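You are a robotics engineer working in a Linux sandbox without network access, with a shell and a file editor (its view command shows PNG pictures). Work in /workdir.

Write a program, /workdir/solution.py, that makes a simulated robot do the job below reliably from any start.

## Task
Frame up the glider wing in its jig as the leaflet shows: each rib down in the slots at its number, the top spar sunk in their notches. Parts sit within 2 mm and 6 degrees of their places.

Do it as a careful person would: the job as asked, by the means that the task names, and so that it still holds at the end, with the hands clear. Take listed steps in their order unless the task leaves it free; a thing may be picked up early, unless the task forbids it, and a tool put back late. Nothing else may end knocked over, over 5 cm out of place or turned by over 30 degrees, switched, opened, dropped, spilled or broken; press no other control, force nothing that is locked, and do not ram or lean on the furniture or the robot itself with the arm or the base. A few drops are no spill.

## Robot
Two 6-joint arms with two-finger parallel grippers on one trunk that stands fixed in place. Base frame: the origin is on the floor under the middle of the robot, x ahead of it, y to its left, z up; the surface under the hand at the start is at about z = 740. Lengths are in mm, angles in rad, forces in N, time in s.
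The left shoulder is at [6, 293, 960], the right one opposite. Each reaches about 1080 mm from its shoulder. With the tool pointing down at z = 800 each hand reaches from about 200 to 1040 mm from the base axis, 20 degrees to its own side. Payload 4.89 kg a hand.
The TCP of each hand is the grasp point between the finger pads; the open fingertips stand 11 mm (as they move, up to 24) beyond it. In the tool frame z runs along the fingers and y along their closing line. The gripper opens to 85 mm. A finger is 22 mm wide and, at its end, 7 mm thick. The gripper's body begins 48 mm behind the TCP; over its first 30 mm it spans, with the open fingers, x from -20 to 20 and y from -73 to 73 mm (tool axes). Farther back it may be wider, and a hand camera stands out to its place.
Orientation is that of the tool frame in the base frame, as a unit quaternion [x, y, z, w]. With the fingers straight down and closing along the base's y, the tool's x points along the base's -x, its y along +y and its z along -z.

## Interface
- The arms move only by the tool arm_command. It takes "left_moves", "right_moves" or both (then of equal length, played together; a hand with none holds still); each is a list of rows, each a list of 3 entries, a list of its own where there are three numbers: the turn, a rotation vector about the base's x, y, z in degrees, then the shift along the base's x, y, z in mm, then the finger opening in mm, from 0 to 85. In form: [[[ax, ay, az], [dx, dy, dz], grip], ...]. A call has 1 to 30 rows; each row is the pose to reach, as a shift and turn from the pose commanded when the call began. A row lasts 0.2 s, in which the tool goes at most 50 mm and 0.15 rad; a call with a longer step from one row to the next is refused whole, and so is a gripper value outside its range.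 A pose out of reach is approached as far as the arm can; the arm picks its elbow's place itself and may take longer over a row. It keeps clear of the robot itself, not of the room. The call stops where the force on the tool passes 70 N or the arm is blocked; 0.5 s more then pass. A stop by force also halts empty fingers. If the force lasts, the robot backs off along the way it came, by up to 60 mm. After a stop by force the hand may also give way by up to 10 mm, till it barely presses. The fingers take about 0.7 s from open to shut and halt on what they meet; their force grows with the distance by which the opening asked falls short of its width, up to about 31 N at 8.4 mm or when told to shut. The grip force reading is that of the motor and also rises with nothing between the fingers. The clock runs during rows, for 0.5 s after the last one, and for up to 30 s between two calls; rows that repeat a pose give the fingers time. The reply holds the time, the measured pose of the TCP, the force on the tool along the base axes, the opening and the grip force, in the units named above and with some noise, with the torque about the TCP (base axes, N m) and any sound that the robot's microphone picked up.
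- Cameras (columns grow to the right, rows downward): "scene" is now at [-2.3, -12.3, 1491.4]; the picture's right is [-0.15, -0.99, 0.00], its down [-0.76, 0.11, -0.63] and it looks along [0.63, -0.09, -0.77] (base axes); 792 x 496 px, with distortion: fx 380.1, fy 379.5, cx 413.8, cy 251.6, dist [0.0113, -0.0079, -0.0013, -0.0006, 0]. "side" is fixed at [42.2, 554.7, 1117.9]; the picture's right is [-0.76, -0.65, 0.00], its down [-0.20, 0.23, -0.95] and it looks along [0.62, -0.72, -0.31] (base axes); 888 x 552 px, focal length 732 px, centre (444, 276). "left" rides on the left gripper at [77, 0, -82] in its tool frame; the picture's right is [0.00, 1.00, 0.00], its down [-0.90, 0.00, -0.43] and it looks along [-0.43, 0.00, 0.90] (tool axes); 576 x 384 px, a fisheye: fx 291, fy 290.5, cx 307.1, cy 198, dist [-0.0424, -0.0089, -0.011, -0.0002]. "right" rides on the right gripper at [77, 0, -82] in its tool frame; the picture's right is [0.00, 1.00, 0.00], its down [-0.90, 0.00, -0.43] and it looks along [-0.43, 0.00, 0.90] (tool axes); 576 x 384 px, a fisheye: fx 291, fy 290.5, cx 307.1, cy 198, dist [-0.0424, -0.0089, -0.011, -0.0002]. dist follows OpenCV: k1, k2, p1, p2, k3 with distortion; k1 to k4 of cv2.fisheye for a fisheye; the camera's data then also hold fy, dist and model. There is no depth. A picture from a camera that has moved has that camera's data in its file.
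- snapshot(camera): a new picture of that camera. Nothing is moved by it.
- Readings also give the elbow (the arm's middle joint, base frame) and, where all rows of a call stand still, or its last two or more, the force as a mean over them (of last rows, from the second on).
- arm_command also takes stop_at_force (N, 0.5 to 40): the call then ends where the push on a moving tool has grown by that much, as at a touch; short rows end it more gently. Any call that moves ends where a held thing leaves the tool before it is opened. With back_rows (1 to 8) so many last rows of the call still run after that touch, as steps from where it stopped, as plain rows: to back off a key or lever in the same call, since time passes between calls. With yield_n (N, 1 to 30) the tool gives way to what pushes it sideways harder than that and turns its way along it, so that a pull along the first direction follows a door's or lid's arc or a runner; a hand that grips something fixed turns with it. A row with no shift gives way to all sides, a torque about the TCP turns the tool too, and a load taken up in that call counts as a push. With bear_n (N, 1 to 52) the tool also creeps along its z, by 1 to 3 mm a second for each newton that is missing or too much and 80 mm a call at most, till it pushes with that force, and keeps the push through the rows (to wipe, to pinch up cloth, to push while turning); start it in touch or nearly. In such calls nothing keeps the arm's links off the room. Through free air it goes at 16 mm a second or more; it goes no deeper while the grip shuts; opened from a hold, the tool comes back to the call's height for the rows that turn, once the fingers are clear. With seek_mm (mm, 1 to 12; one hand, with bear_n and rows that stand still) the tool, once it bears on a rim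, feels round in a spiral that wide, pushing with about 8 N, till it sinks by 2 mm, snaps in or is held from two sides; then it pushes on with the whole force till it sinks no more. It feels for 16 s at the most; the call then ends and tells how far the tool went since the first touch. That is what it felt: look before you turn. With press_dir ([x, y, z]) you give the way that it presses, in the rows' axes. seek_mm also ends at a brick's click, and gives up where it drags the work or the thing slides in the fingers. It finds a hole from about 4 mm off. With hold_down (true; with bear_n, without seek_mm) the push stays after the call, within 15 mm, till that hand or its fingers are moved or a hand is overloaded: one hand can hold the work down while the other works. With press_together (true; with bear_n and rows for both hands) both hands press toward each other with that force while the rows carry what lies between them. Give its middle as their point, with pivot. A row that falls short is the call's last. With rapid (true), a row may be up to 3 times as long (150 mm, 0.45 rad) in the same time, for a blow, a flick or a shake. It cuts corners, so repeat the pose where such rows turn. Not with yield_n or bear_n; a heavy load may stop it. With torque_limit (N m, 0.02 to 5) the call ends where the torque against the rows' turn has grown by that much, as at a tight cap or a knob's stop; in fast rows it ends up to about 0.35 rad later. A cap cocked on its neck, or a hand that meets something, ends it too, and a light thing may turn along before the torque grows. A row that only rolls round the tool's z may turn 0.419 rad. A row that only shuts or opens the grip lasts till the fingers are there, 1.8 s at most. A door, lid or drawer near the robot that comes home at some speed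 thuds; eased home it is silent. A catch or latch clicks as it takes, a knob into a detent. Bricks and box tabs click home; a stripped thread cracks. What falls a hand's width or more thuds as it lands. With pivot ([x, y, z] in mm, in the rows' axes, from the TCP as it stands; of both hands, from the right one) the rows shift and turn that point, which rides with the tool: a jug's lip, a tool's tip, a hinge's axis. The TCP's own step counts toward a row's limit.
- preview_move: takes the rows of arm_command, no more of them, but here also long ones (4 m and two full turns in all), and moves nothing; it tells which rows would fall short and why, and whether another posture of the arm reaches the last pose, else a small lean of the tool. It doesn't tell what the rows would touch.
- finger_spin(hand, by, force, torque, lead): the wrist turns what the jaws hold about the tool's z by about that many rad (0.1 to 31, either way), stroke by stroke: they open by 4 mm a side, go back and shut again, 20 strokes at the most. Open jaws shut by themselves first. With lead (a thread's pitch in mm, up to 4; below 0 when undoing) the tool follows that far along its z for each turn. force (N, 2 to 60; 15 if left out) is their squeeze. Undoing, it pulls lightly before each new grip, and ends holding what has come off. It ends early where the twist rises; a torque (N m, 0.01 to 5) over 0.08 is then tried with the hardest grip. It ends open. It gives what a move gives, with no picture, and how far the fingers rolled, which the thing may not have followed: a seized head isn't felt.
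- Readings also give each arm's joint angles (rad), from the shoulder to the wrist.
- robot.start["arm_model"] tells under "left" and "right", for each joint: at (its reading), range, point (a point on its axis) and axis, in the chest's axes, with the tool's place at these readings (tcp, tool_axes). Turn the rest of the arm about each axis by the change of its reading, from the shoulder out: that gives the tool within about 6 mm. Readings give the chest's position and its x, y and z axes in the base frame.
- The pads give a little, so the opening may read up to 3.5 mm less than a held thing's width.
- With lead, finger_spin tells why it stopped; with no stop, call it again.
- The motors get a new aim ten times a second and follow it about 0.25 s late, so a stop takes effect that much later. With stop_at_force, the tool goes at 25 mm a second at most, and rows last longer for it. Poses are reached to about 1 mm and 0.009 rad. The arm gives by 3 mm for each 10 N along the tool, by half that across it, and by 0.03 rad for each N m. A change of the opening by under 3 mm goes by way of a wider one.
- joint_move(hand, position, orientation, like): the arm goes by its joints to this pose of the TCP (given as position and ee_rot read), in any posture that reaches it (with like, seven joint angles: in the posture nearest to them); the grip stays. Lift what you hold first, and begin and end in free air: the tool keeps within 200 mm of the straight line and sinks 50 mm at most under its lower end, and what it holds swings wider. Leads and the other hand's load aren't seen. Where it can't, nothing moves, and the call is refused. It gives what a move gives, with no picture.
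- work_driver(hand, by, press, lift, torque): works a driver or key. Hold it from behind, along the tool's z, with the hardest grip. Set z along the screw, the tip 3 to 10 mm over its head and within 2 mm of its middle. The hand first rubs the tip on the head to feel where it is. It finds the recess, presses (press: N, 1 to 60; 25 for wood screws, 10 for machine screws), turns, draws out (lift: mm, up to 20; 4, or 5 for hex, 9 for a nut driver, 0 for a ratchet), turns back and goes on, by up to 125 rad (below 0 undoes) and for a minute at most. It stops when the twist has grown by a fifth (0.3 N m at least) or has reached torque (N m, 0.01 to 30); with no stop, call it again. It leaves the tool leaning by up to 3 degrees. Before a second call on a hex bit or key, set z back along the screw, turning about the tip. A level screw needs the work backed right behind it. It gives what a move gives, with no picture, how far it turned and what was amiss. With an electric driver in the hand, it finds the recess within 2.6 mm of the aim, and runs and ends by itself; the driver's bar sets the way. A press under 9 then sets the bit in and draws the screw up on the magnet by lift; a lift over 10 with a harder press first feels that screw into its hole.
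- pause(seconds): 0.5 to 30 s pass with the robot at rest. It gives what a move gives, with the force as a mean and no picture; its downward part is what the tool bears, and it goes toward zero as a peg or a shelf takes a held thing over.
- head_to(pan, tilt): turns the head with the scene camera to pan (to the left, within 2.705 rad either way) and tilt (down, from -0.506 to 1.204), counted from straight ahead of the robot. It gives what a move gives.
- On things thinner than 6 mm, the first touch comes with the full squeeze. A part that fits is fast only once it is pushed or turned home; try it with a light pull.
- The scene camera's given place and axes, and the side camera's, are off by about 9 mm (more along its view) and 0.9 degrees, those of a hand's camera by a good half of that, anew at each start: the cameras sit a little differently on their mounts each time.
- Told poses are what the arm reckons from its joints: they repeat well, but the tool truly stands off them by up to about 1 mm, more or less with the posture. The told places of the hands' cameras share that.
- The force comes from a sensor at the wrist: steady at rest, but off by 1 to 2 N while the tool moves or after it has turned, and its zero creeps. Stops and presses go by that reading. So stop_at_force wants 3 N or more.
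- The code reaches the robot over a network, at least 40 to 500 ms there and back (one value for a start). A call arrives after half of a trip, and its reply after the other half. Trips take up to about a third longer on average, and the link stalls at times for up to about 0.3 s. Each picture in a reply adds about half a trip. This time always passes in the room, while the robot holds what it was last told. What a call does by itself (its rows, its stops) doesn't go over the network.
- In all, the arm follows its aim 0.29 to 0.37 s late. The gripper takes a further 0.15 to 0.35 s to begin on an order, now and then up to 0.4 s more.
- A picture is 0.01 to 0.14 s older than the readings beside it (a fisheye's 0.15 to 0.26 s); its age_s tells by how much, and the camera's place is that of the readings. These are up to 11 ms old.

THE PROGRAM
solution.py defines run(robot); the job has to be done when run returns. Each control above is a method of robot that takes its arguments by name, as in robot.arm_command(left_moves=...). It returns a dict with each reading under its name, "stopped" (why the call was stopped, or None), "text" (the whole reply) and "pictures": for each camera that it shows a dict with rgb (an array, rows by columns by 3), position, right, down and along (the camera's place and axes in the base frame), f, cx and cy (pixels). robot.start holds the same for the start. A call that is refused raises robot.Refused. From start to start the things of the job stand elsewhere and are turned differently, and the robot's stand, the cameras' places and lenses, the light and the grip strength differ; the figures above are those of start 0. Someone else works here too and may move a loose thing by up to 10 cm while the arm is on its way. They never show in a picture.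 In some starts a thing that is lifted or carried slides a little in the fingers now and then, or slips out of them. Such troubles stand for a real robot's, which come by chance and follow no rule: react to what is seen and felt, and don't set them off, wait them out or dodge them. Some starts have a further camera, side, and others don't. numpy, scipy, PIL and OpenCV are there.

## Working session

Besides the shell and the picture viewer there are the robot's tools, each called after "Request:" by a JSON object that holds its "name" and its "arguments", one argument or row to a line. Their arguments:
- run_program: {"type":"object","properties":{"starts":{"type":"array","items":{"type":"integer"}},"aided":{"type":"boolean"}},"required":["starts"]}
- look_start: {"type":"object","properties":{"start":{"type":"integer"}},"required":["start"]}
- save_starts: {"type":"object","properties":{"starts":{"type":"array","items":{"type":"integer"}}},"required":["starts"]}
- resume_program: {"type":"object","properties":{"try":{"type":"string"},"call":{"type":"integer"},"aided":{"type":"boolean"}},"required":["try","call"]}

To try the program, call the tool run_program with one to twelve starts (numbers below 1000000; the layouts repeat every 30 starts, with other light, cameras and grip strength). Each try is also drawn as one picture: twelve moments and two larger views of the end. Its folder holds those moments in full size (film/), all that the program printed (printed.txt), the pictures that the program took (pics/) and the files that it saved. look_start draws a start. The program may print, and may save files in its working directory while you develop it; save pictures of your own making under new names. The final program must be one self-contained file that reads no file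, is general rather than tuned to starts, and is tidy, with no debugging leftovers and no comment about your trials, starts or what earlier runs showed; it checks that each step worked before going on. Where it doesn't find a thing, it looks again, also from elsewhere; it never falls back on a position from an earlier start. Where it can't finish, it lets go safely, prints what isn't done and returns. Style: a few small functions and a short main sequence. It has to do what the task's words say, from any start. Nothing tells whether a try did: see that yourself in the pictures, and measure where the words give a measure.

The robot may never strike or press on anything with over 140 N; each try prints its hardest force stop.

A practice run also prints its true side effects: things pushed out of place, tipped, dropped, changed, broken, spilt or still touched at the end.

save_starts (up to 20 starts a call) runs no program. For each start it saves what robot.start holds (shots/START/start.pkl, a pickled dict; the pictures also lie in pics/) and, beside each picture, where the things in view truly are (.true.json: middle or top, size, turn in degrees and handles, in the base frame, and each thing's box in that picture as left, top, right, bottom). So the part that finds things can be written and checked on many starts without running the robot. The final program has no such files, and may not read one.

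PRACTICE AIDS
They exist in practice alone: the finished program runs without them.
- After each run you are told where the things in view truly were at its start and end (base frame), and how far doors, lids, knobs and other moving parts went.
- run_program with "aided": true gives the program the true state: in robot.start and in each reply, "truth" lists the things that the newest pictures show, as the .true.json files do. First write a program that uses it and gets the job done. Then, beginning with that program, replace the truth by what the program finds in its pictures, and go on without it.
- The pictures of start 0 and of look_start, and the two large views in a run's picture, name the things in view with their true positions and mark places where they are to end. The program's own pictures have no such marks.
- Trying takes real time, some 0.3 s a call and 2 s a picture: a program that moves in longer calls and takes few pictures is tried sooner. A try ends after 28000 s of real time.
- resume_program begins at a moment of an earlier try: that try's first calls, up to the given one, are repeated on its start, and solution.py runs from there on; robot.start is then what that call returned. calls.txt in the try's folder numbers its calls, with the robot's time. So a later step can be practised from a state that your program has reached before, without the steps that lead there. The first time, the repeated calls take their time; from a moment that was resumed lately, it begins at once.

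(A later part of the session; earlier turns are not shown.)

Request:
{"name": "run_program", "arguments": {
  "starts": [21,27,69,72,74,86,67,68,89,77],
  "aided": true
}}

```text
start 21: the program ran to its end; ended at 776 s after 363 calls; force stops 0; side effects: none; picture: runs/017_start21/film.png
truly, at the start (base frame, mm): leading edge strip middle [601.0, 32.0, 754.0], turned 169.0 degrees; spruce spar middle [726.0, 93.0, 755.0], turned 0.0 degrees; spruce spar middle [726.0, 121.0, 755.0], turned 0.0 degrees; trailing edge strip middle [726.0, 156.0, 756.0], turned 10.0 degrees; wing rib middle [742.0, -402.0, 755.0], turned 0.0 degrees; wing rib middle [646.0, -402.0, 755.0], turned 0.0 degrees; wing rib middle [806.0, -402.0, 755.0], turned 0.0 degrees; wing rib middle [678.0, -402.0, 755.0], turned 0.0 degrees; wing rib middle [774.0, -402.0, 755.0], turned 0.0 degrees; wing rib middle [710.0, -402.0, 755.0], turned 0.0 degrees; green receiver card middle [756.0, 274.0, 766.0], turned -90.0 degrees; red receiver card middle [756.0, 308.0, 766.0], turned -90.0 degrees; timer battery middle [656.0, 345.0, 752.0], turned -86.0 degrees
truly, at the end (base frame, mm): leading edge strip middle [656.0, -140.0, 767.0], turned -90.0 degrees; spruce spar middle [694.0, -139.0, 778.0], turned -90.0 degrees; spruce spar middle [694.0, -140.0, 763.0], turned -90.0 degrees; trailing edge strip middle [770.0, -139.0, 764.0], turned -90.0 degrees; wing rib middle [722.0, -15.0, 771.0], turned -90.0 degrees; wing rib middle [718.0, -64.0, 771.0], turned -90.0 degrees; wing rib middle [714.0, -114.0, 771.0], turned -89.0 degrees; wing rib middle [709.0, -164.0, 771.0], turned -89.0 degrees; wing rib middle [705.0, -215.0, 771.0], turned -89.0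 degrees; wing rib middle [701.0, -265.0, 771.0], turned -89.0 degrees; timer antenna middle [601.0, 435.0, 776.0], turned 90.0 degrees; thumb nut middle [601.0, 525.0, 746.0], turned 90.0 degrees; timer battery middle [656.0, 345.0, 752.0], turned -86.0 degrees
cpu 158 calls 364 pics 166

start 27: the program ran to its end; ended at 2004 s after 881 calls; force stops 0; side effects: none; picture: runs/017_start27/film.png
truly, at the start (base frame, mm): leading edge strip middle [532.0, 71.0, 746.0], turned -178.0 degrees; spruce spar middle [626.0, 143.0, 755.0], turned 0.0 degrees; spruce spar middle [626.0, 171.0, 755.0], turned 0.0 degrees; trailing edge strip middle [626.0, 206.0, 756.0], turned 10.0 degrees; wing rib middle [642.0, -352.0, 755.0], turned 0.0 degrees; wing rib middle [546.0, -352.0, 755.0], turned 0.0 degrees; wing rib middle [706.0, -352.0, 755.0], turned 0.0 degrees; wing rib middle [578.0, -352.0, 755.0], turned 0.0 degrees; wing rib middle [674.0, -352.0, 755.0], turned 0.0 degrees; wing rib middle [610.0, -352.0, 755.0], turned 0.0 degrees; green receiver card middle [656.0, 324.0, 766.0], turned -90.0 degrees; red receiver card middle [656.0, 358.0, 766.0], turned -90.0 degrees; blue receiver card middle [656.0, 392.0, 766.0], turned -90.0 degrees; timer battery middle [556.0, 395.0, 752.0], turned -86.0 degrees; yellow receiver card middle [656.0, 426.0, 766.0], turned -90.0 degrees; wing leaflet middle [897.0, -131.0, 873.0], turned -95.0 degrees
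truly, at the end (base frame, mm): leading edge strip middle [556.0, -90.0, 767.0], turned -90.0 degrees; spruce spar middle [597.0, -89.0, 784.0], turned 90.0 degrees; spruce spar middle [594.0, -90.0, 763.0], turned 90.0 degrees; trailing edge strip middle [670.0, -90.0, 764.0], turned -90.0 degrees; wing rib middle [566.0, -207.0, 775.0], turned 180.0 degrees; wing rib middle [572.0, -165.0, 781.0], turned 90.0 degrees; wing rib middle [576.0, -115.0, 780.0], turned 90.0 degrees; wing rib middle [580.0, -65.0, 779.0], turned 90.0 degrees; wing rib middle [585.0, -15.0, 778.0], turned 91.0 degrees; wing rib middle [589.0, 35.0, 778.0], turned 90.0 degrees; timer antenna middle [501.0, 485.0, 776.0], turned 90.0 degrees; timer battery middle [556.0, 395.0, 752.0], turned -86.0 degrees; thumb nut middle [501.0, 575.0, 746.0], turned 90.0 degrees; yellow receiver card middle [656.0, 426.0, 766.0], turned -90.0 degrees; blue receiver card middle [656.0, 392.0, 766.0], turned -90.0 degrees; red receiver card middle [656.0, 358.0, 766.0], turned -90.0 degrees
leading edge: it cannot be made out in the fingers
bottom spar: neither hand can grip it where it lies
bottom spar: neither hand can grip it where it lies
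bottom spar: neither hand can grip it where it lies
bottom spar: the fingers did not get hold of it
bottom spar: neither hand can grip it where it lies
bottom spar: neither hand can grip it where it lies
cpu 521 calls 882 pics 407

start 69: the program ran to its end; ended at 676 s after 333 calls; force stops 0; side effects: none; picture: runs/017_start69/film.png
truly, at the start (base frame, mm): leading edge strip middle [626.0, 109.0, 759.0], turned 0.0 degrees; spruce spar middle [626.0, 143.0, 755.0], turned 0.0 degrees; spruce spar middle [626.0, 171.0, 755.0], turned 0.0 degrees; trailing edge strip middle [626.0, 206.0, 756.0], turned 10.0 degrees; wing rib middle [642.0, -352.0, 755.0], turned 0.0 degrees; wing rib middle [546.0, -352.0, 755.0], turned 0.0 degrees; wing rib middle [706.0, -352.0, 755.0], turned 0.0 degrees; wing rib middle [578.0, -352.0, 755.0], turned 0.0 degrees; wing rib middle [674.0, -352.0, 755.0], turned 0.0 degrees; wing rib middle [610.0, -352.0, 755.0], turned 0.0 degrees; wing leaflet middle [833.0, -185.0, 873.0], turned -89.0 degrees; green receiver card middle [656.0, 324.0, 766.0], turned -90.0 degrees; red receiver card middle [656.0, 358.0, 766.0], turned -90.0 degrees; blue receiver card middle [656.0, 392.0, 766.0], turned -90.0 degrees; timer battery middle [556.0, 395.0, 752.0], turned -86.0 degrees; yellow receiver card middle [656.0, 426.0, 766.0], turned -90.0 degrees
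truly, at the end (base frame, mm): leading edge strip middle [556.0, -91.0, 767.0], turned -90.0 degrees; spruce spar middle [594.0, -90.0, 778.0], turned -90.0 degrees; spruce spar middle [594.0, -91.0, 763.0], turned -90.0 degrees; trailing edge strip middle [669.0, -90.0, 764.0], turned -90.0 degrees; wing rib middle [623.0, 35.0, 771.0], turned -90.0 degrees; wing rib middle [618.0, -15.0, 771.0], turned -90.0 degrees; wing rib middle [614.0, -65.0, 771.0], turned -90.0 degrees; wing rib middle [609.0, -115.0, 771.0], turned -90.0 degrees; wing rib middle [604.0, -165.0, 771.0], turned -90.0 degrees; wing rib middle [600.0, -215.0, 771.0], turned -90.0 degrees; timer antenna middle [501.0, 485.0, 776.0], turned 90.0 degrees; timer battery middle [556.0, 395.0, 752.0], turned -86.0 degrees; thumb nut middle [501.0, 575.0, 746.0], turned 90.0 degrees; yellow receiver card middle [656.0, 426.0, 766.0], turned -90.0 degrees; blue receiver card middle [656.0, 392.0, 766.0], turned -90.0 degrees; red receiver card middle [656.0, 358.0, 766.0], turned -90.0 degrees
cpu 125 calls 334 pics 153

start 72: the program ran to its end; ended at 718 s after 327 calls; force stops 0; side effects: none; picture: runs/017_start72/film.png
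truly, at the start (base frame, mm): leading edge strip middle [793.0, -94.0, 756.0], turned 71.0 degrees; spruce spar middle [676.0, 93.0, 755.0], turned 0.0 degrees; spruce spar middle [676.0, 121.0, 755.0], turned 0.0 degrees; trailing edge strip middle [676.0, 156.0, 756.0], turned 10.0 degrees; wing rib middle [692.0, -402.0, 755.0], turned 0.0 degrees; wing rib middle [596.0, -402.0, 755.0], turned 0.0 degrees; wing rib middle [756.0, -402.0, 755.0], turned 0.0 degrees; wing rib middle [628.0, -402.0, 755.0], turned 0.0 degrees; wing rib middle [724.0, -402.0, 755.0], turned 0.0 degrees; wing rib middle [660.0, -402.0, 755.0], turned 0.0 degrees; green receiver card middle [706.0, 274.0, 766.0], turned -90.0 degrees; red receiver card middle [706.0, 308.0, 766.0], turned -90.0 degrees; blue receiver card middle [706.0, 342.0, 766.0], turned -90.0 degrees; timer battery middle [606.0, 345.0, 752.0], turned -86.0 degrees; yellow receiver card middle [706.0, 376.0, 766.0], turned -90.0 degrees; timer antenna middle [551.0, 435.0, 776.0], turned 90.0 degrees
truly, at the end (base frame, mm): leading edge strip middle [606.0, -140.0, 767.0], turned -90.0 degrees; spruce spar middle [644.0, -140.0, 778.0], turned -90.0 degrees; spruce spar middle [644.0, -140.0, 763.0], turned -90.0 degrees; trailing edge strip middle [720.0, -139.0, 764.0], turned -90.0 degrees; wing rib middle [672.0, -15.0, 771.0], turned -90.0 degrees; wing rib middle [668.0, -65.0, 771.0], turned -89.0 degrees; wing rib middle [663.0, -115.0, 771.0], turned -90.0 degrees; wing rib middle [659.0, -165.0, 771.0], turned -89.0 degrees; wing rib middle [655.0, -215.0, 771.0], turned -90.0 degrees; wing rib middle [651.0, -265.0, 771.0], turned -89.0 degrees; timer antenna middle [551.0, 435.0, 776.0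], turned 90.0 degrees; thumb nut middle [551.0, 525.0, 746.0], turned 90.0 degrees; timer battery middle [606.0, 345.0, 752.0], turned -86.0 degrees; lap timer base middle [666.0, 530.0, 779.0], turned -90.0 degrees; yellow receiver card middle [706.0, 376.0, 766.0], turned -90.0 degrees; blue receiver card middle [706.0, 342.0, 766.0], turned -90.0 degrees
cpu 119 calls 328 pics 151

start 74: the program ran to its end; ended at 909 s after 411 calls; force stops 0; side effects: none; picture: runs/017_start74/film.png
truly, at the start (base frame, mm): leading edge strip middle [733.0, -45.0, 757.0], turned -107.0 degrees; spruce spar middle [624.0, 124.0, 755.0], turned -4.0 degrees; spruce spar middle [626.0, 171.0, 755.0], turned 0.0 degrees; trailing edge strip middle [626.0, 206.0, 756.0], turned 10.0 degrees; wing rib middle [642.0, -352.0, 755.0], turned 0.0 degrees; wing rib middle [546.0, -352.0, 755.0], turned 0.0 degrees; wing rib middle [706.0, -352.0, 755.0], turned 0.0 degrees; wing rib middle [578.0, -352.0, 755.0], turned 0.0 degrees; wing rib middle [674.0, -352.0, 755.0], turned 0.0 degrees; wing rib middle [610.0, -352.0, 755.0], turned 0.0 degrees; wing leaflet middle [894.0, -54.0, 873.0], turned -90.0 degrees; green receiver card middle [656.0, 324.0, 766.0], turned -90.0 degrees; red receiver card middle [656.0, 358.0, 766.0], turned -90.0 degrees; blue receiver card middle [656.0, 392.0, 766.0], turned -90.0 degrees
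truly, at the end (base frame, mm): leading edge strip middle [556.0, -90.0, 767.0], turned -90.0 degrees; spruce spar middle [594.0, -90.0, 778.0], turned 90.0 degrees; spruce spar middle [594.0, -90.0, 763.0], turned 90.0 degrees; trailing edge strip middle [670.0, -89.0, 764.0], turned -90.0 degrees; wing rib middle [623.0, 36.0, 771.0], turned -90.0 degrees; wing rib middle [618.0, -14.0, 771.0], turned -90.0 degrees; wing rib middle [614.0, -64.0, 771.0], turned -90.0 degrees; wing rib middle [610.0, -114.0, 771.0], turned -90.0 degrees; wing rib middle [605.0, -164.0, 771.0], turned -89.0 degrees; wing rib middle [601.0, -214.0, 771.0], turned -90.0 degrees; timer antenna middle [501.0, 485.0, 776.0], turned 90.0 degrees; timer battery middle [556.0, 395.0, 752.0], turned -86.0 degrees; thumb nut middle [501.0, 575.0, 746.0], turned 90.0 degrees; yellow receiver card middle [656.0, 426.0, 766.0], turned -90.0 degrees; blue receiver card middle [656.0, 392.0, 766.0], turned -90.0 degrees; red receiver card middle [656.0, 358.0, 766.0], turned -90.0 degrees
cpu 147 calls 412 pics 196

start 86: the program ran to its end; ended at 673 s after 360 calls; force stops 0; side effects: none; picture: runs/017_start86/film.png
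truly, at the start (base frame, mm): leading edge strip middle [461.0, -144.0, 754.0], turned 56.0 degrees; spruce spar middle [606.0, 121.0, 755.0], turned -3.0 degrees; spruce spar middle [626.0, 171.0, 755.0], turned 0.0 degrees; trailing edge strip middle [626.0, 206.0, 756.0], turned 10.0 degrees; wing rib middle [642.0, -352.0, 755.0], turned 0.0 degrees; wing rib middle [546.0, -352.0, 755.0], turned 0.0 degrees; wing rib middle [706.0, -352.0, 755.0], turned 0.0 degrees; wing rib middle [578.0, -352.0, 755.0], turned 0.0 degrees; wing rib middle [674.0, -352.0, 755.0], turned 0.0 degrees; wing rib middle [610.0, -352.0, 755.0], turned 0.0 degrees; green receiver card middle [656.0, 324.0, 766.0], turned -90.0 degrees; red receiver card middle [656.0, 358.0, 766.0], turned -90.0 degrees; wing leaflet middle [851.0, -128.0, 873.0], turned -91.0 degrees; blue receiver card middle [656.0, 392.0, 766.0], turned -90.0 degrees; timer battery middle [556.0, 395.0, 752.0], turned -86.0 degrees; yellow receiver card middle [656.0, 426.0, 766.0], turned -90.0 degrees
truly, at the end (base frame, mm): leading edge strip middle [557.0, -90.0, 767.0], turned -90.0 degrees; spruce spar middle [594.0, -89.0, 778.0], turned 90.0 degrees; spruce spar middle [594.0, -90.0, 763.0], turned -90.0 degrees; trailing edge strip middle [670.0, -90.0, 764.0], turned -90.0 degrees; wing rib middle [623.0, 35.0, 771.0], turned -90.0 degrees; wing rib middle [619.0, -15.0, 771.0], turned -90.0 degrees; wing rib middle [614.0, -65.0, 771.0], turned -90.0 degrees; wing rib middle [609.0, -115.0, 771.0], turned -90.0 degrees; wing rib middle [605.0, -165.0, 771.0], turned -90.0 degrees; wing rib middle [600.0, -215.0, 771.0], turned -90.0 degrees; timer antenna middle [501.0, 485.0, 776.0], turned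 90.0 degrees; timer battery middle [556.0, 395.0, 752.0], turned -86.0 degrees; thumb nut middle [501.0, 575.0, 746.0], turned 90.0 degrees; yellow receiver card middle [656.0, 426.0, 766.0], turned -90.0 degrees; blue receiver card middle [656.0, 392.0, 766.0], turned -90.0 degrees; red receiver card middle [656.0, 358.0, 766.0], turned -90.0 degrees
cpu 130 calls 361 pics 173

start 67: the program ran to its end; ended at 760 s after 344 calls; force stops 0; side effects: none; picture: runs/017_start67/film.png
truly, at the start (base frame, mm): leading edge strip middle [563.0, 86.0, 758.0], turned 176.0 degrees; spruce spar middle [606.0, 123.0, 755.0], turned 0.0 degrees; spruce spar middle [626.0, 171.0, 755.0], turned 0.0 degrees; trailing edge strip middle [627.0, 203.0, 756.0], turned 6.0 degrees; wing rib middle [642.0, -352.0, 755.0], turned 0.0 degrees; wing rib middle [546.0, -352.0, 755.0], turned 0.0 degrees; wing rib middle [706.0, -352.0, 755.0], turned 0.0 degrees; wing rib middle [578.0, -352.0, 755.0], turned 0.0 degrees; wing rib middle [674.0, -352.0, 755.0], turned 0.0 degrees; wing rib middle [610.0, -352.0, 755.0], turned 0.0 degrees; green receiver card middle [656.0, 324.0, 766.0], turned -90.0 degrees; red receiver card middle [656.0, 358.0, 766.0], turned -90.0 degrees; blue receiver card middle [656.0, 392.0, 766.0], turned -90.0 degrees; timer battery middle [556.0, 395.0, 752.0], turned -86.0 degrees
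truly, at the end (base frame, mm): leading edge strip middle [556.0, -90.0, 767.0], turned -90.0 degrees; spruce spar middle [594.0, -90.0, 778.0], turned -90.0 degrees; spruce spar middle [594.0, -91.0, 763.0], turned -90.0 degrees; trailing edge strip middle [670.0, -90.0, 764.0], turned -90.0 degrees; wing rib middle [623.0, 35.0, 771.0], turned -90.0 degrees; wing rib middle [618.0, -15.0, 771.0], turned -90.0 degrees; wing rib middle [614.0, -65.0, 771.0], turned -90.0 degrees; wing rib middle [609.0, -115.0, 771.0], turned -90.0 degrees; wing rib middle [604.0, -165.0, 771.0], turned -90.0 degrees; wing rib middle [600.0, -215.0, 771.0], turned -90.0 degrees; timer antenna middle [501.0, 485.0, 776.0], turned 90.0 degrees; timer battery middle [556.0, 395.0, 752.0], turned -86.0 degrees; thumb nut middle [501.0, 575.0, 746.0], turned 90.0 degrees; yellow receiver card middle [656.0, 426.0, 766.0], turned -90.0 degrees; blue receiver card middle [656.0, 392.0, 766.0], turned -90.0 degrees; red receiver card middle [656.0, 358.0, 766.0], turned -90.0 degrees
cpu 108 calls 345 pics 163

start 68: the program ran to its end; ended at 696 s after 325 calls; force stops 0; side effects: none; picture: runs/017_start68/film.png
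truly, at the start (base frame, mm): leading edge strip middle [463.0, -153.0, 754.0], turned 131.0 degrees; spruce spar middle [608.0, 128.0, 755.0], turned -3.0 degrees; spruce spar middle [626.0, 171.0, 755.0], turned 0.0 degrees; trailing edge strip middle [628.0, 206.0, 756.0], turned 10.0 degrees; wing rib middle [642.0, -352.0, 755.0], turned 0.0 degrees; wing rib middle [546.0, -352.0, 755.0], turned 0.0 degrees; wing rib middle [706.0, -352.0, 755.0], turned 0.0 degrees; wing rib middle [578.0, -352.0, 755.0], turned 0.0 degrees; wing rib middle [674.0, -352.0, 755.0], turned 0.0 degrees; wing rib middle [610.0, -352.0, 755.0], turned 0.0 degrees; green receiver card middle [656.0, 324.0, 766.0], turned -90.0 degrees; red receiver card middle [656.0, 358.0, 766.0], turned -90.0 degrees; blue receiver card middle [656.0, 392.0, 766.0], turned -90.0 degrees; timer battery middle [556.0, 395.0, 752.0], turned -86.0 degrees; yellow receiver card middle [656.0, 426.0, 766.0], turned -90.0 degrees; wing leaflet middle [844.0, -173.0, 873.0], turned -94.0 degrees
truly, at the end (base frame, mm): leading edge strip middle [557.0, -90.0, 767.0], turned -90.0 degrees; spruce spar middle [594.0, -90.0, 763.0], turned 90.0 degrees; spruce spar middle [594.0, -90.0, 778.0], turned -90.0 degrees; trailing edge strip middle [670.0, -89.0, 764.0], turned -90.0 degrees; wing rib middle [623.0, 35.0, 771.0], turned -90.0 degrees; wing rib middle [619.0, -15.0, 771.0], turned -90.0 degrees; wing rib middle [614.0, -65.0, 771.0], turned -90.0 degrees; wing rib middle [609.0, -115.0, 771.0], turned -90.0 degrees; wing rib middle [605.0, -165.0, 771.0], turned -90.0 degrees; wing rib middle [601.0, -215.0, 771.0], turned -89.0 degrees; timer antenna middle [501.0, 485.0, 776.0],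 turned 90.0 degrees; timer battery middle [556.0, 395.0, 752.0], turned -86.0 degrees; thumb nut middle [501.0, 575.0, 746.0], turned 90.0 degrees; yellow receiver card middle [656.0, 426.0, 766.0], turned -90.0 degrees; blue receiver card middle [656.0, 392.0, 766.0], turned -90.0 degrees; red receiver card middle [656.0, 358.0, 766.0], turned -90.0 degrees
cpu 100 calls 326 pics 149

start 89: the program ran to its end; ended at 844 s after 380 calls; force stops 0; side effects: none; picture: runs/017_start89/film.png
truly, at the start (base frame, mm): leading edge strip middle [770.0, -103.0, 747.0], turned -88.0 degrees; spruce spar middle [644.0, 106.0, 751.0], turned 15.0 degrees; spruce spar middle [625.0, 169.0, 755.0], turned -2.0 degrees; trailing edge strip middle [626.0, 206.0, 756.0], turned 10.0 degrees; wing rib middle [642.0, -352.0, 755.0], turned 0.0 degrees; wing rib middle [546.0, -352.0, 755.0], turned 0.0 degrees; wing rib middle [706.0, -352.0, 755.0], turned 0.0 degrees; wing rib middle [578.0, -352.0, 755.0], turned 0.0 degrees; wing rib middle [674.0, -352.0, 755.0], turned 0.0 degrees; wing rib middle [610.0, -352.0, 755.0], turned 0.0 degrees; green receiver card middle [656.0, 324.0, 766.0], turned -90.0 degrees; wing leaflet middle [917.0, -65.0, 873.0], turned -91.0 degrees; red receiver card middle [656.0, 358.0, 766.0], turned -90.0 degrees
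truly, at the end (base frame, mm): leading edge strip middle [556.0, -89.0, 767.0], turned -90.0 degrees; spruce spar middle [594.0, -90.0, 778.0], turned -90.0 degrees; spruce spar middle [594.0, -90.0, 763.0], turned 90.0 degrees; trailing edge strip middle [670.0, -89.0, 764.0], turned -90.0 degrees; wing rib middle [623.0, 36.0, 771.0], turned -90.0 degrees; wing rib middle [619.0, -15.0, 771.0], turned -90.0 degrees; wing rib middle [614.0, -64.0, 771.0], turned -90.0 degrees; wing rib middle [609.0, -114.0, 771.0], turned -90.0 degrees; wing rib middle [604.0, -164.0, 771.0], turned -90.0 degrees; wing rib middle [600.0, -214.0, 771.0], turned -90.0 degrees; timer antenna middle [501.0, 485.0, 776.0], turned 90.0 degrees; timer battery middle [556.0, 395.0, 752.0], turned -86.0 degrees; thumb nut middle [501.0, 575.0, 746.0], turned 90.0 degrees; yellow receiver card middle [656.0, 426.0, 766.0], turned -90.0 degrees; blue receiver card middle [656.0, 392.0, 766.0], turned -90.0 degrees; red receiver card middle [656.0, 358.0, 766.0], turned -90.0 degrees
leading edge: it has been moved
cpu 241 calls 381 pics 176

start 77: the program ran to its end; ended at 994 s after 407 calls; force stops 0; side effects: none; picture: runs/017_start77/film.png
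truly, at the start (base frame, mm): leading edge strip middle [686.0, -45.0, 759.0], turned -3.0 degrees; spruce spar middle [677.0, 92.0, 755.0], turned 2.0 degrees; spruce spar middle [695.0, 123.0, 755.0], turned 1.0 degrees; trailing edge strip middle [676.0, 206.0, 756.0], turned 10.0 degrees; wing rib middle [692.0, -352.0, 755.0], turned 0.0 degrees; wing rib middle [596.0, -352.0, 755.0], turned 0.0 degrees; wing rib middle [756.0, -352.0, 755.0], turned 0.0 degrees; wing rib middle [628.0, -352.0, 755.0], turned 0.0 degrees; wing rib middle [724.0, -352.0, 755.0], turned 0.0 degrees; wing rib middle [660.0, -352.0, 755.0], turned 0.0 degrees; green receiver card middle [706.0, 324.0, 766.0], turned -90.0 degrees; wing leaflet middle [960.0, -43.0, 873.0], turned -89.0 degrees; red receiver card middle [706.0, 358.0, 766.0], turned -90.0 degrees; blue receiver card middle [706.0, 392.0, 766.0], turned -90.0 degrees; timer battery middle [606.0, 395.0, 752.0], turned -86.0 degrees; yellow receiver card middle [706.0, 426.0, 766.0], turned -90.0 degrees
truly, at the end (base frame, mm): leading edge strip middle [607.0, -89.0, 767.0], turned -90.0 degrees; spruce spar middle [644.0, -90.0, 763.0], turned -90.0 degrees; spruce spar middle [644.0, -91.0, 778.0], turned -90.0 degrees; trailing edge strip middle [720.0, -89.0, 764.0], turned -90.0 degrees; wing rib middle [673.0, 36.0, 771.0], turned -90.0 degrees; wing rib middle [669.0, -15.0, 771.0], turned -90.0 degrees; wing rib middle [664.0, -65.0, 771.0], turned -90.0 degrees; wing rib middle [659.0, -115.0, 771.0], turned -90.0 degrees; wing rib middle [655.0, -165.0, 771.0], turned -90.0 degrees; wing rib middle [650.0, -215.0, 771.0], turned -90.0 degrees; timer antenna middle [551.0, 485.0, 776.0], turned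 90.0 degrees; timer battery middle [606.0, 395.0, 752.0], turned -86.0 degrees; thumb nut middle [551.0, 575.0, 746.0], turned 90.0 degrees; yellow receiver card middle [706.0, 426.0, 766.0], turned -90.0 degrees; blue receiver card middle [706.0, 392.0, 766.0], turned -90.0 degrees; red receiver card middle [706.0, 358.0, 766.0], turned -90.0 degrees
cpu 303 calls 408 pics 184
```

```bash
cd /workdir && cat nn.sh; cut -c1-220 runs/017_start27/notes.txt | grep -v '^  \[' | head -120
```

```text
# notes of a run from a pattern on
d=runs/$(echo $1 | sed 's/_/_start/')
grep -v -e ' stand ' -e ' fixtures ' -e ' target ' -e ' force ' -e ' watch ' $d/notes.txt | awk -v a=$2 -v b=$3 '{n=$1+0; if(n>0)c=n} c>=a && c<=b' | awk '!($2=="guess" && $3<0.28)' | sed 's/hand out of reach, approached as far as the arm can//' | cut -c1-165
12 jig right 5 [594.6 -87.5 763.1 0.2 -0.4 -0.1] [-4.1 2.5 4.1 0.0 -0.4 -0.2] [99.0 103.0 106.2]
23 jig left 5 [594.8 -89.2 760.1 -0.0 -0.0 -0.1] [2.9 -1.1 -3.0 0.1 -0.7 -0.1] [97.2 99.1 103.9]
36 stand 0.77 0.18 0.18
36 stand 0.69 0.30 0.30
36 fixtures 0.48 [32.8 -263.2 -9.5 -0.0] [31.4 245.2 -8.2 0.1] [211.9 -33.8 -20.0 -4.5]
36 bottom spar 0.72 @[626.3 173.8 757.0] h-0 r0 err[0.3 2.8 2.0] y0 t0
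36 top spar 0.68 @[626.7 145.5 757.1] h0 r0 err[0.7 2.5 2.1] y0 t0
36 trailing edge 0.39 @[626.5 208.8 757.9] h-0 r1 err[0.5 2.8 1.9] y10 t0
36 leading edge 0.59 @[533.3 72.7 748.6] h-178 r-90 err[1.3 1.7 2.6] y-178 t90
41 rack 
[[0.33 0.27 0.25 0.66 0.29 0.37]
 [0.57 0.2  0.24 0.59 0.25 0.33]
 [0.52 0.38 0.23 0.36 0.25 0.76]
 [0.27 0.65 0.25 0.38 0.35 0.7 ]
 [0.26 0.52 0.26 0.31 0.67 0.38]
 [0.26 0.29 0.67 0.3  0.31 0.33]]
41 rib 1 0.66 @[643.4 -350.2 757.7] h90 r-0 err[1.4 1.8 2.7] y0 t0
41 rib 2 0.57 @[546.5 -350.3 756.9] h90 r-0 err[0.5 1.7 1.9] y0 t0
41 rib 3 0.76 @[707.4 -350.2 758.2] h90 r-0 err[1.4 1.8 3.2] y0 t0
41 rib 4 0.65 @[579.0 -350.2 757.1] h90 r-0 err[1.0 1.8 2.1] y0 t0
41 rib 5 0.67 @[675.4 -350.1 757.9] h90 r-0 err[1.4 1.9 2.9] y0 t0
41 rib 6 0.67 @[611.2 -350.1 757.4] h90 r0 err[1.2 1.9 2.4] y0 t0
45 confirm leading edge 0.58 @[532.2 72.7 748.8] h-178 r-91 err[0.2 1.7 2.8] y-178 t90
48 pick left 0.55 grip [20.0 -17.8 7.3 -0.0 127.3 -127.3] 14.60 27 @[532.2 72.6 748.8] h-178 r-91 err[0.2 1.6 2.8] y-178 t90
51 width 13.30 [0.0 -0.6 0.9 -0.2 -0.1 0.3]
53 present -90.00 [0.5 0.2 -0.1 0.1 -0.1 0.0] [0.3 0.3 0.0 1.6 1.5 0.9 -0.6]
57 offered 0.29 [-1.0 -0.7 1.7 -1.8 -0.3 -0.1] @[450.5 -21.3 1021.5] h135 r-47 err[1.5 2.7 4.5] y135 t51
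>> leading edge: it cannot be made out in the fingers
68 confirm leading edge 0.54 @[491.0 -17.5 748.9] h90 r-90 err[-0.0 2.5 2.9] y90 t90
81 stand 0.87 0.32 0.17 0.86
81 stand 0.85 0.38 0.41 0.84
81 fixtures 0.48 [33.0 -263.3 -9.7 0.0] [31.3 245.2 -8.1 0.2] [212.0 -34.0 -20.0 -4.5]
81 guess 0.21 @[496.7 -18.1 749.3] h90 r154 err[5.7 1.9 3.3] y90 t90
81 guess 0.11 @[490.3 40.4 752.8] h-91 r153 err[-0.7 60.4 6.8] y90 t90
81 guess 0.09 @[485.6 -30.1 760.5] h-86 r0 err[-5.4 -10.1 14.5] y90 t90
81 guess 0.07 @[489.4 -55.8 752.5] h100 r-0 err[-1.6 -35.8 6.5] y90 t90
84 pick left 0.68 grip [-30.0 -17.8 7.3 90.0 -0.0 -0.0] 14.60 27 @[491.5 -17.5 748.9] h90 r-91 err[0.5 2.5 2.9] y90 t90
87 width 13.30 [0.4 -0.4 0.6 -0.1 0.2 0.0]
89 present -90.00 [0.8 0.1 -0.2 0.1 0.2 -0.3] [0.3 0.4 0.0 1.5 1.5 0.9 2.5]
93 offered 0.49 [1.2 -2.0 1.9 -12.3 -0.1 -0.3] @[449.2 -19.9 1021.3] h135 r-57 err[0.2 3.1 4.3] y135 t51
95 pick right 0.38 grip [0.0 0.0 21.9 0.0 -0.0 0.0] 13.10 33 @[449.1 -20.0 1021.1] h135 r-57 err[0.1 3.0 4.1] y135 t51
98 width 13.30 [0.9 0.2 -0.2 -0.4 -0.0 -0.5]
98 taken [0.4 0.0 0.0 2.4 3.5 1.3 -1.8] [-0.3 -0.1 0.1]
103 target [0.0 0.0 0.0 0.0 0.0 -0.0]
108 watch 0.69 home [-0.2 0.3 30.7 -0.0 -0.3 0.3] slid [-0.2 0.1 1.9 -0.0 -0.3 -0.0]
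111 watch 0.63 home [-0.5 0.0 8.8 -0.1 -0.0 -0.1] slid [0.0 0.1 0.2 -0.0 -0.0 0.1]
112 force [-0.1 -0.7 2.3]
114 watch 0.64 home [0.3 -0.5 0.8 -0.1 -0.1 -0.1] slid [-0.0 -0.6 -0.1 0.0 -0.0 0.1]
118 seated 0.66 [0.3 0.1 0.5 -0.0 -0.0 -0.1] [0.3 0.3 0.6] @[557.3 -87.8 770.9] h-90 r-0 err[0.3 2.2 3.9] y-90 t0
123 confirm bottom spar 0.70 @[626.1 173.4 756.5] h-0 r-12 err[0.1 2.4 1.5] y0 t0
125 pick right 0.61 grip [0.0 0.0 21.9 0.0 -0.0 0.0] 6.00 18 @[626.1 173.1 756.6] h-0 r-12 err[0.1 2.1 1.6] y0 t0
128 width 6.00 [-0.3 -0.3 0.0 0.3 -0.3 -0.2]
129 target [0.0 0.0 0.0 0.0 0.0 -0.0]
133 watch 0.73 home [-0.2 0.1 27.9 -0.1 0.4 -0.0] slid [0.5 0.1 1.7 0.0 0.3 0.0]
136 watch 0.72 home [-0.3 0.3 8.0 -0.1 -0.1 -0.0] slid [-0.1 0.1 0.0 0.0 -0.0 -0.0]
137 force [-0.1 0.5 1.2]
139 watch 0.63 home [-0.4 -0.2 -0.0 -0.1 -0.0 -0.1] slid [0.1 0.0 -0.1 0.0 0.0 -0.1]
143 seated 0.64 [-0.2 -0.3 0.1 0.0 -0.0 -0.1] [0.2 0.5 0.1] @[594.3 -87.3 766.2] h-90 r0 err[0.3 1.7 3.2] y-90 t0
148 confirm trailing edge 0.48 @[626.2 208.3 758.6] h-0 r1 err[0.2 2.3 2.6] y10 t0
160 stand 0.88 0.30 0.21 0.88
160 stand 0.89 0.33 0.40 0.88
160 fixtures 0.47 [32.8 -263.3 -9.6 -0.0] [31.2 245.1 -8.0 0.1] [211.8 -34.1 -20.0 -4.5]
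160 guess 0.05 @[557.2 -147.1 776.7] h79 r165 err[-68.8 -353.1 20.7] y10 t0
160 guess 0.04 @[494.9 -184.8 753.3] h-86 r165 err[-131.1 -390.8 -2.7] y10 t0
160 guess 0.00 @[560.5 -94.8 767.7] h-90 r165 err[-65.5 -300.8 11.7] y10 t0
160 guess -0.08 @[524.5 -158.6 755.5] h-90 r0 err[-101.5 -364.6 -0.5] y10 t0
160 guess 0.32 @[626.3 208.6 758.5] h-0 r1 err[0.3 2.6 2.5] y10 t0
160 guess 0.13 @[573.2 -454.5 744.2] h0 r-0 err[-52.8 -660.5 -11.8] y10 t0
160 guess 0.08 @[707.2 99.4 764.9] h-89 r165 err[81.2 -106.6 8.9] y10 t0
160 guess -0.14 @[540.8 10.6 756.5] h90 r165 err[-85.2 -195.4 0.5] y10 t0
164 confirm trailing edge 0.49 @[626.4 208.7 757.8] h-0 r1 err[0.4 2.7 1.8] y10 t0
166 pick right 0.69 grip [0.0 -0.0 20.2 0.0 -0.0 0.0] 19.78 32 @[626.4 209.2 757.8] h-0 r1 err[0.4 3.2 1.8] y10 t0
169 width 19.60 [0.0 -0.3 -0.5 -0.4 0.2 -0.3]
170 target [0.0 0.0 0.0 0.0 0.0 -0.0]
174 watch 0.72 home [-0.4 -0.5 28.1 -0.1 -0.3 0.6] slid [-0.1 0.2 1.2 0.0 -0.2 0.0]
177 watch 0.74 home [0.3 -0.1 7.3 -0.2 0.3 -0.4] slid [0.1 0.0 0.2 -0.0 0.1 0.0]
180 watch 0.72 home [-0.6 0.1 7.3 0.4 -0.2 0.2] slid [0.0 -0.0 -0.2 -0.0 -0.0 -0.0]
181 force [0.5 0.4 0.7]
183 watch 0.73 home [0.3 0.0 0.4 -0.1 0.0 0.2] slid [0.0 0.0 -0.1 -0.0 -0.1 -0.0]
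187 seated 0.71 [0.4 0.1 0.2 -0.1 -0.0 0.2] [0.4 0.5 0.3] @[670.1 -88.0 767.0] h-100 r-0 err[0.1 2.0 3.0] y-90 t0
196 inspected 0.72 [0.4 0.1 0.3 -0.0 -0.0 -0.0] [0.4 0.1 0.4] @[557.3 -87.8 770.7] h-90 r-0 err[0.3 2.2 3.7] y-90 t0
196 inspected 0.74 [-0.6 -0.3 0.2 -0.0 -0.1 0.0] [0.6 0.3 0.3] @[594.3 -87.0 766.3] h-90 r-0 err[0.3 2.0 3.3] y-90 t0
196 inspected 0.70 [0.5 0.0 0.4 0.0 -0.0 0.2] [0.5 0.4 0.4] @[670.0 -88.1 767.2] h-100 r0 err[0.0 1.9 3.2] y-90 t0
200 confirm rib 1 0.66 @[643.4 -350.1 757.4] h90 r-0 err[1.4 1.9 2.4] y0 t0
202 pick right 0.58 grip [28.6 0.0 32.8 0.0 -0.0 0.0] 3.00 15 @[642.7 -350.1 757.4] h90 r-0 err[0.7 1.9 2.4] y0 t0
205 width 2.70 [0.1 -0.2 -1.2 0.3 0.1 0.1]
206 target [-0.3 -0.5 0.0 0.0 0.0 -0.1]
210 watch 0.68 home [-0.0 0.1 29.0 -0.1 -0.2 -0.3] slid [-0.2 0.2 0.2 -0.0 -0.4 -0.1]
213 watch 0.69 home [1.0 -1.4 18.1 -0.1 0.4 -0.3] slid [-0.0 -0.0 1.1 -0.0 0.6 0.0]
216 watch 0.68 home [0.3 -0.2 17.2 -0.1 0.2 -0.2] slid [-0.1 -0.0 0.3 -0.0 0.3 0.0]
217 force [-0.7 0.9 1.2]
219 watch 0.56 home [-0.8 -0.1 0.3 -0.1 0.2 -0.4] slid [0.0 -0.0 -0.1 -0.0 -0.0 -0.1]
223 seated 0.61 [-0.7 0.1 0.4 0.0 -0.0 0.1] [0.7 0.3 0.5] @[622.7 37.6 774.0] h0 r0 err[0.7 2.6 3.0] y-90 t0
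227 confirm rib 2 0.68 @[547.0 -350.4 757.9] h90 r-0 err[1.0 1.6 2.9] y0 t0
229 pick right 0.65 grip [24.1 0.0 32.8 0.0 -0.0 0.0] 3.00 15 @[546.8 -350.4 757.9] h90 r-0 err[0.8 1.6 2.9] y0 t0
232 width 2.70 [-0.1 0.1 -0.0 -0.1 0.1 0.1]
233 target [-0.3 -0.5 0.0 0.0 0.0 -0.1]
237 watch 0.71 home [0.6 -0.2 25.0 -0.1 -1.5 -0.2] slid [0.1 0.1 -3.4 -0.0 -1.5 -0.1]
240 watch 0.76 home [0.8 -0.4 16.6 0.1 -0.1 -0.2] slid [-0.0 -0.0 -0.0 -0.0 0.0 0.0]
241 force [0.4 -0.2 0.1]
243 watch 0.49 home [-0.6 -0.0 0.4 0.1 -0.1 -0.2] slid [0.0 0.1 0.1 0.0 -0.0 -0.0]
247 seated 0.59 [-0.6 0.2 0.4 0.2 0.1 -0.3] [0.6 0.3 0.5] @[618.3 -12.5 774.0] h-0 r0 err[0.3 2.5 3.0] y-90 t0
251 confirm rib 3 0.76 @[707.3 -350.2 756.9] h90 r1 err[1.3 1.8 1.9] y0 t0
253 pick right 0.65 grip [19.6 0.0 32.8 0.0 -0.0 0.0] 3.00 15 @[707.0 -350.2 757.0] h90 r1 err[1.0 1.8 2.0] y0 t0
256 width 2.70 [0.5 0.2 -0.3 -0.2 -0.2 0.0]
257 target [-0.3 -0.5 0.0 0.0 0.0 -0.2]
261 watch 0.65 home [-0.4 -0.5 28.4 0.2 -0.7 0.1] slid [-0.2 0.1 0.7 -0.0 -0.6 -0.1]
264 watch 0.73 home [0.0 -0.6 18.3 -0.2 0.4 -0.4] slid [-0.3 -0.0 0.6 -0.0 0.5 -0.0]
265 force [-0.3 -0.1 1.5]
267 watch 0.41 home [-0.4 -0.2 -0.1 0.2 -0.0 0.1] slid [-0.1 0.1 0.2 0.0 0.1 -0.1]
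271 seated 0.60 [-0.5 -0.1 0.1 0.3 -0.1 0.1] [0.5 0.2 0.2] @[613.8 -62.6 773.7] h0 r0 err[-0.2 2.4 2.7] y-90 t0
275 confirm rib 4 0.68 @[579.3 -350.2 757.7] h90 r0 err[1.3 1.8 2.7] y0 t0
277 pick right 0.62 grip [15.1 0.0 32.8 0.0 -0.0 0.0] 3.00 15 @[578.7 -350.2 757.7] h90 r0 err[0.7 1.8 2.7] y0 t0
280 width 2.70 [0.2 0.3 -0.6 -0.1 0.2 0.4]
281 target [-0.3 -0.5 0.0 0.0 0.0 -0.2]
285 watch 0.61 home [-1.2 -0.8 28.6 -0.2 -0.2 -0.5] slid [-1.1 0.1 0.9 -0.0 -0.1 -0.1]
288 watch 0.65 home [0.9 -1.2 16.6 -0.1 0.5 -0.1] slid [0.0 -0.0 0.2 -0.0 0.2 0.0]
291 watch 0.68 home [1.2 -0.1 17.6 0.3 -0.0 0.0] slid [0.0 0.0 0.1 -0.0 -0.0 0.0]
292 force [-0.2 0.6 1.2]
294 watch 0.46 home [-0.8 0.1 -0.2 -0.2 -0.2 -0.5] slid [0.0 0.1 -0.0 0.0 -0.1 -0.0]
```

View /workdir/runs/017_start27/film.png

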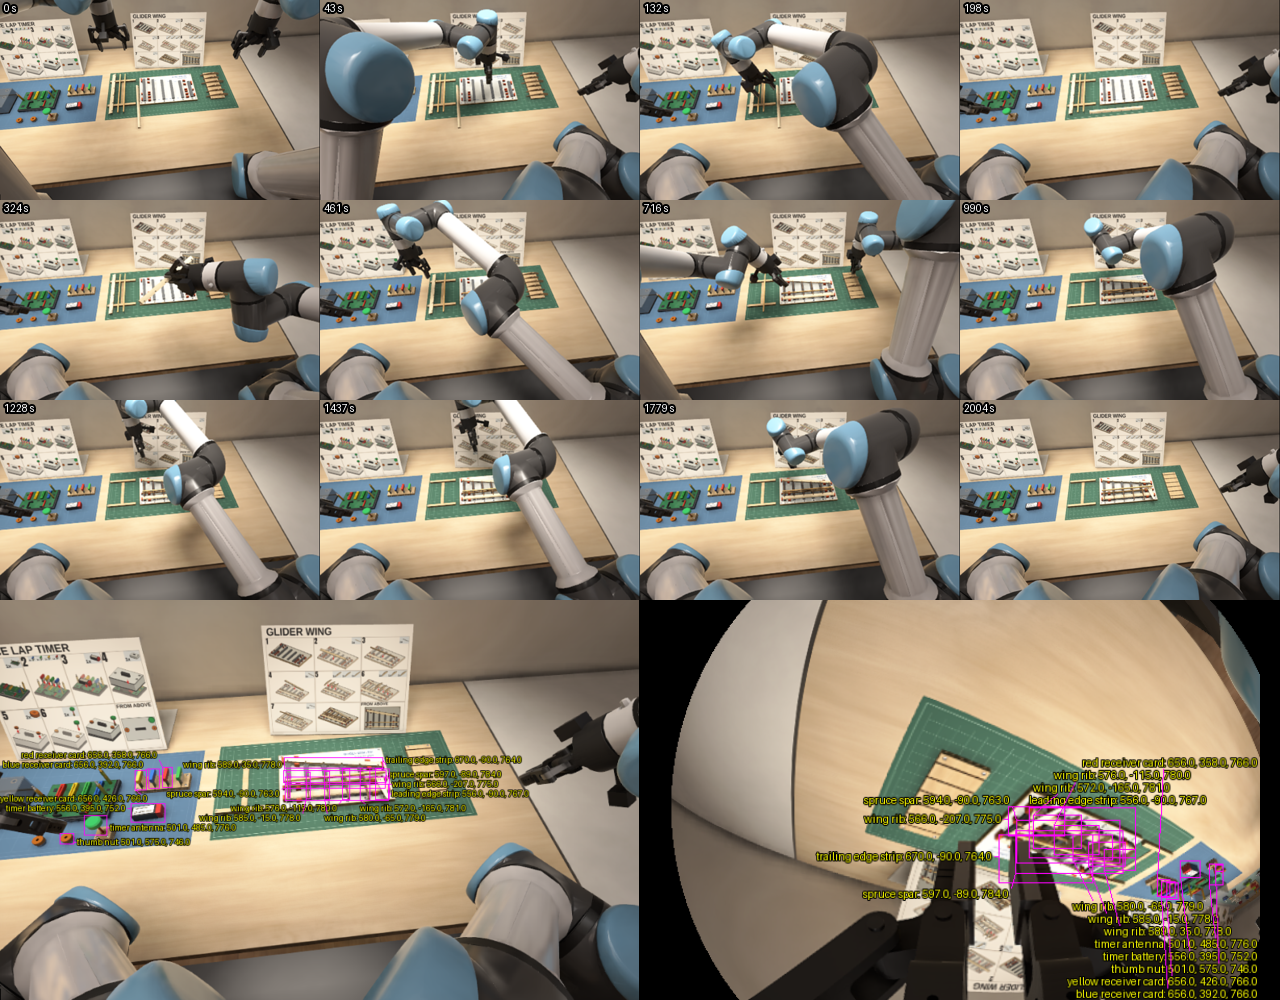

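```bash
cd /workdir && sh nn.sh 017_27 340 470
```

```text
346 seated 0.54 [-0.7 -0.2 0.3 0.0 -0.0 -0.0] [0.8 0.2 0.3] @[599.9 -212.7 773.9] h-0 r0 err[-0.1 2.3 2.9] y-90 t0
355 inspected 0.74 [0.8 0.0 0.3 -0.0 0.0 -0.2] [0.8 0.6 0.3] @[557.2 -88.3 770.7] h-90 r-0 err[0.2 1.7 3.7] y-90 t0
355 inspected 0.71 [-0.4 -0.1 0.1 -0.0 -0.0 -0.3] [0.4 0.7 0.2] @[594.6 -87.1 766.2] h-90 r-0 err[0.6 1.9 3.2] y-90 t0
355 inspected 0.74 [0.3 0.1 0.3 0.1 0.0 0.1] [0.3 0.4 0.4] @[670.1 -88.0 767.1] h-100 r0 err[0.1 2.0 3.1] y-90 t0
355 inspected 0.69 [0.2 -0.0 -0.2 0.0 0.2 0.1] [0.2 0.1 0.5] @[623.6 37.5 773.3] h0 r0 err[0.6 2.5 2.3] y-90 t0
355 inspected 0.72 [0.1 -0.3 -0.2 0.0 0.2 0.2] [0.1 0.4 0.5] @[619.0 -12.8 773.3] h0 r0 err[1.0 2.2 2.3] y-90 t0
355 inspected 0.75 [-0.1 -0.4 0.0 0.0 -0.1 0.1] [0.1 0.5 0.1] @[614.2 -62.9 773.7] h0 r0 err[0.2 2.1 2.7] y-90 t0
355 inspected 0.71 [-0.4 -0.4 0.1 -0.2 -0.2 0.1] [0.5 0.4 0.3] @[609.3 -112.9 773.8] h-0 r-0 err[0.3 2.1 2.8] y-90 t0
355 inspected 0.64 [-0.3 -0.3 0.4 -0.0 -0.2 0.1] [0.4 0.3 0.6] @[604.8 -162.8 774.0] h-0 r-0 err[-0.2 2.2 3.0] y-90 t0
355 inspected 0.71 [-0.7 -0.0 0.3 0.0 -0.0 0.0] [0.7 0.0 0.3] @[600.0 -212.5 773.9] h-0 r0 err[-0.0 2.5 2.9] y-90 t0
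359 confirm top spar 0.73 @[626.3 146.0 756.7] h-0 r0 err[0.3 3.0 1.7] y0 t0
361 pick right 0.61 grip [0.0 0.0 21.9 0.0 -0.0 0.0] 6.00 18 @[626.3 145.6 756.7] h-0 r0 err[0.3 2.6 1.7] y0 t0
364 width 6.00 [0.1 0.7 -1.1 -0.4 0.2 -0.0]
391 seated 0.76 [-0.0 0.2 -0.0 0.0 -0.0 0.0] [0.0 0.3 0.1] @[594.9 -87.5 781.1] h-90 r0 err[0.9 2.5 3.1] y-90 t0
400 inspected 0.77 [0.1 0.0 0.2 -0.0 -0.1 -0.2] [0.1 0.5 0.6] @[557.2 -87.5 770.6] h-90 r-0 err[0.2 2.5 3.6] y-90 t0
400 inspected 0.38 [-0.5 0.2 0.3 -0.0 -0.1 -0.1] [0.5 0.5 0.6] @[594.9 -87.0 766.4] h-90 r-0 err[0.9 2.0 3.4] y-90 t0
400 inspected 0.76 [-0.3 0.3 0.3 0.0 -0.1 0.0] [0.3 0.3 0.5] @[670.4 -87.4 767.1] h-100 r0 err[0.4 2.6 3.1] y-90 t0
400 inspected 0.71 [0.1 0.0 -0.2 -0.0 0.3 0.1] [0.2 0.2 0.6] @[623.6 37.5 773.3] h0 r-0 err[0.6 2.5 2.3] y-90 t0
400 inspected 0.69 [-0.1 -0.1 -0.4 0.0 -0.0 0.0] [0.1 0.2 0.5] @[618.8 -12.7 773.2] h-0 r0 err[-0.2 2.3 2.2] y-90 t0
400 inspected 0.72 [-0.1 -0.4 -0.2 0.0 -0.1 0.2] [0.1 0.5 0.3] @[614.2 -62.9 773.4] h0 r0 err[0.2 2.1 2.4] y-90 t0
400 inspected 0.69 [-0.1 -0.4 -0.2 -0.0 0.0 0.2] [0.1 0.5 0.2] @[609.6 -112.9 773.4] h0 r-0 err[0.6 2.1 2.4] y-90 t0
400 inspected 0.66 [-0.2 -0.5 -0.1 -0.0 -0.0 0.1] [0.2 0.5 0.1] @[605.0 -163.0 773.5] h0 r-0 err[0.0 2.0 2.5] y-90 t0
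400 inspected 0.70 [0.3 -0.3 -0.1 0.0 0.0 0.0] [0.3 0.4 0.2] @[600.9 -212.9 773.5] h-0 r0 err[-0.1 2.1 2.5] y-90 t0
400 inspected 0.72 [0.3 0.2 0.2 0.0 -0.0 0.1] [0.3 0.4 0.3] @[594.8 -87.8 781.3] h-90 r0 err[0.8 2.2 3.3] y-90 t0
404 confirm bottom spar 0.38 @[595.0 -93.0 764.9] h-90 r0 err[1.0 -4.0 1.9] y-90 t0
417 guess 0.37 @[797.3 -116.1 751.2] h86 r45 err[203.3 -27.1 -11.8] y-90 t0
  [421] right : row 9 (row 9: the arm is stretched; short by 9.0 mm and 0.087 rad)
422 confirm bottom spar 0.42 @[803.3 -61.5 747.9] h85 r-21 err[209.3 27.5 -15.1] y-90 t0
435 guess 0.60 @[790.8 -81.6 748.4] h89 r45 err[196.8 7.4 -14.6] y-90 t0
435 guess 0.29 @[810.3 -45.9 745.1] h83 r45 err[216.3 43.1 -17.9] y-90 t0
440 confirm bottom spar 0.40 @[795.2 -104.0 743.7] h90 r9 err[201.2 -15.0 -19.3] y-90 t0
444 confirm bottom spar 0.18 @[810.9 -45.8 746.8] h82 r45 err[216.9 43.2 -16.2] y-90 t0
462 confirm bottom spar 0.07 @[796.5 -84.8 738.0] h90 r-21 err[202.5 4.2 -25.0] y-90 t0
>> bottom spar: neither hand can grip it where it lies
466 confirm bottom spar 0.44 @[803.9 -55.3 747.3] h85 r-21 err[209.9 33.7 -15.7] y-90 t0
```

```bash
cd /workdir && cat st.py; python3 st.py 017; grep -h inspected runs/017_*/notes.txt | awk '{print $3}' | sort -n | head -12 | tr '\n' ' '
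```

```text
import glob,re,sys,numpy as np
for f in sorted(sum((glob.glob(f'runs/{a}_start*/notes.txt') for a in sys.argv[1:]),[])):
    S={k:[] for k in('confirm','pick','watch','seated')}; big=[]; nj=0; mis=[]
    for l in open(f):
        w=l.split()
        if 'no jig' in l: nj+=1
        if len(w)>2 and w[1] in S:
            S[w[1]].append(float(re.search(r' (-?\d\.\d\d) ',l).group(1)))
            A=[np.array(x.split(),float) for x in re.findall(r'\[([^\]]*)\]',l)]
            if w[1]=='watch' and np.abs(A[1]).max()>2.5: big.append(f'{w[0]}:{w[2]}{A[1]}')
            if w[1]=='seated': mis.append(A[1].max())
    print(f[5:-10],*[f'{k} {min(v):.2f}/{np.median(v):.2f}({len(v)})' for k,v in S.items() if v],'mis',max(mis,default=0),'nojig',nj,*big[:3])
017_start21 confirm 0.53/0.79(10) pick 0.43/0.65(11) watch 0.41/0.70(38) seated 0.59/0.66(10) mis 1.2 nojig 0 117:0.47[-6.6 -0.  -0.4  0.  -0.1 -0. ]
017_start27 confirm 0.07/0.34(51) pick 0.30/0.61(14) watch 0.41/0.64(60) seated 0.53/0.60(11) mis 0.9 nojig 0 237:0.71[ 0.1  0.1 -3.4 -0.  -1.5 -0.1] 809:0.46[ 2.8  0.5 -0.9  0.   1.6 -0. ] 812:0.60[11.5  1.1 -0.3 -0.   0.1  0.3]
017_start67 confirm 0.56/0.79(10) pick 0.42/0.64(10) watch 0.35/0.64(41) seated 0.51/0.62(10) mis 1.3 nojig 0 270:0.40[ 1.1 -0.1 -1.6 -0.  -2.6 -0. ] 273:0.50[-1.1  0.   1.4 -0.   2.6 -0.1]
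017_start68 confirm 0.63/0.73(10) pick 0.56/0.64(10) watch 0.43/0.66(34) seated 0.53/0.61(10) mis 0.9 nojig 0
017_start69 confirm 0.50/0.71(11) pick 0.41/0.57(10) watch 0.40/0.66(32) seated 0.53/0.66(10) mis 1.2 nojig 0
017_start72 confirm 0.58/0.70(11) pick 0.50/0.65(10) watch 0.46/0.68(34) seated 0.52/0.61(10) mis 1.0 nojig 0
017_start74 confirm 0.30/0.71(14) pick 0.35/0.63(11) watch 0.38/0.66(49) seated 0.53/0.60(11) mis 2.1 nojig 0 132:0.68[ 3.1  0.3  0.9  0.  -0.  -0. ] 135:0.67[ 3.2 -0.  -0.   0.   0.  -0. ] 138:0.66[ 2.7  0.   0.2  0.   0.  -0. ]
017_start77 confirm 0.11/0.74(17) pick 0.42/0.65(11) watch 0.36/0.66(35) seated 0.56/0.62(10) mis 1.1 nojig 0 381:0.68[ 3.4  0.2  0.3 -0.   1.4 -0.2] 390:0.67[ 9. -0.  0.  0.  0. -0.]
017_start86 confirm 0.57/0.79(11) pick 0.53/0.66(10) watch 0.48/0.68(45) seated 0.52/0.64(10) mis 1.1 nojig 0
017_start89 confirm 0.09/0.79(13) pick 0.22/0.63(11) watch 0.47/0.70(38) seated 0.60/0.66(10) mis 1.3 nojig 0 264:0.58[ 0.7  0.  -0.4 -0.  -3.5  0.1]
0.38 0.55 0.55 0.57 0.57 0.58 0.59 0.60 0.61 0.63 0.63 0.63 
```

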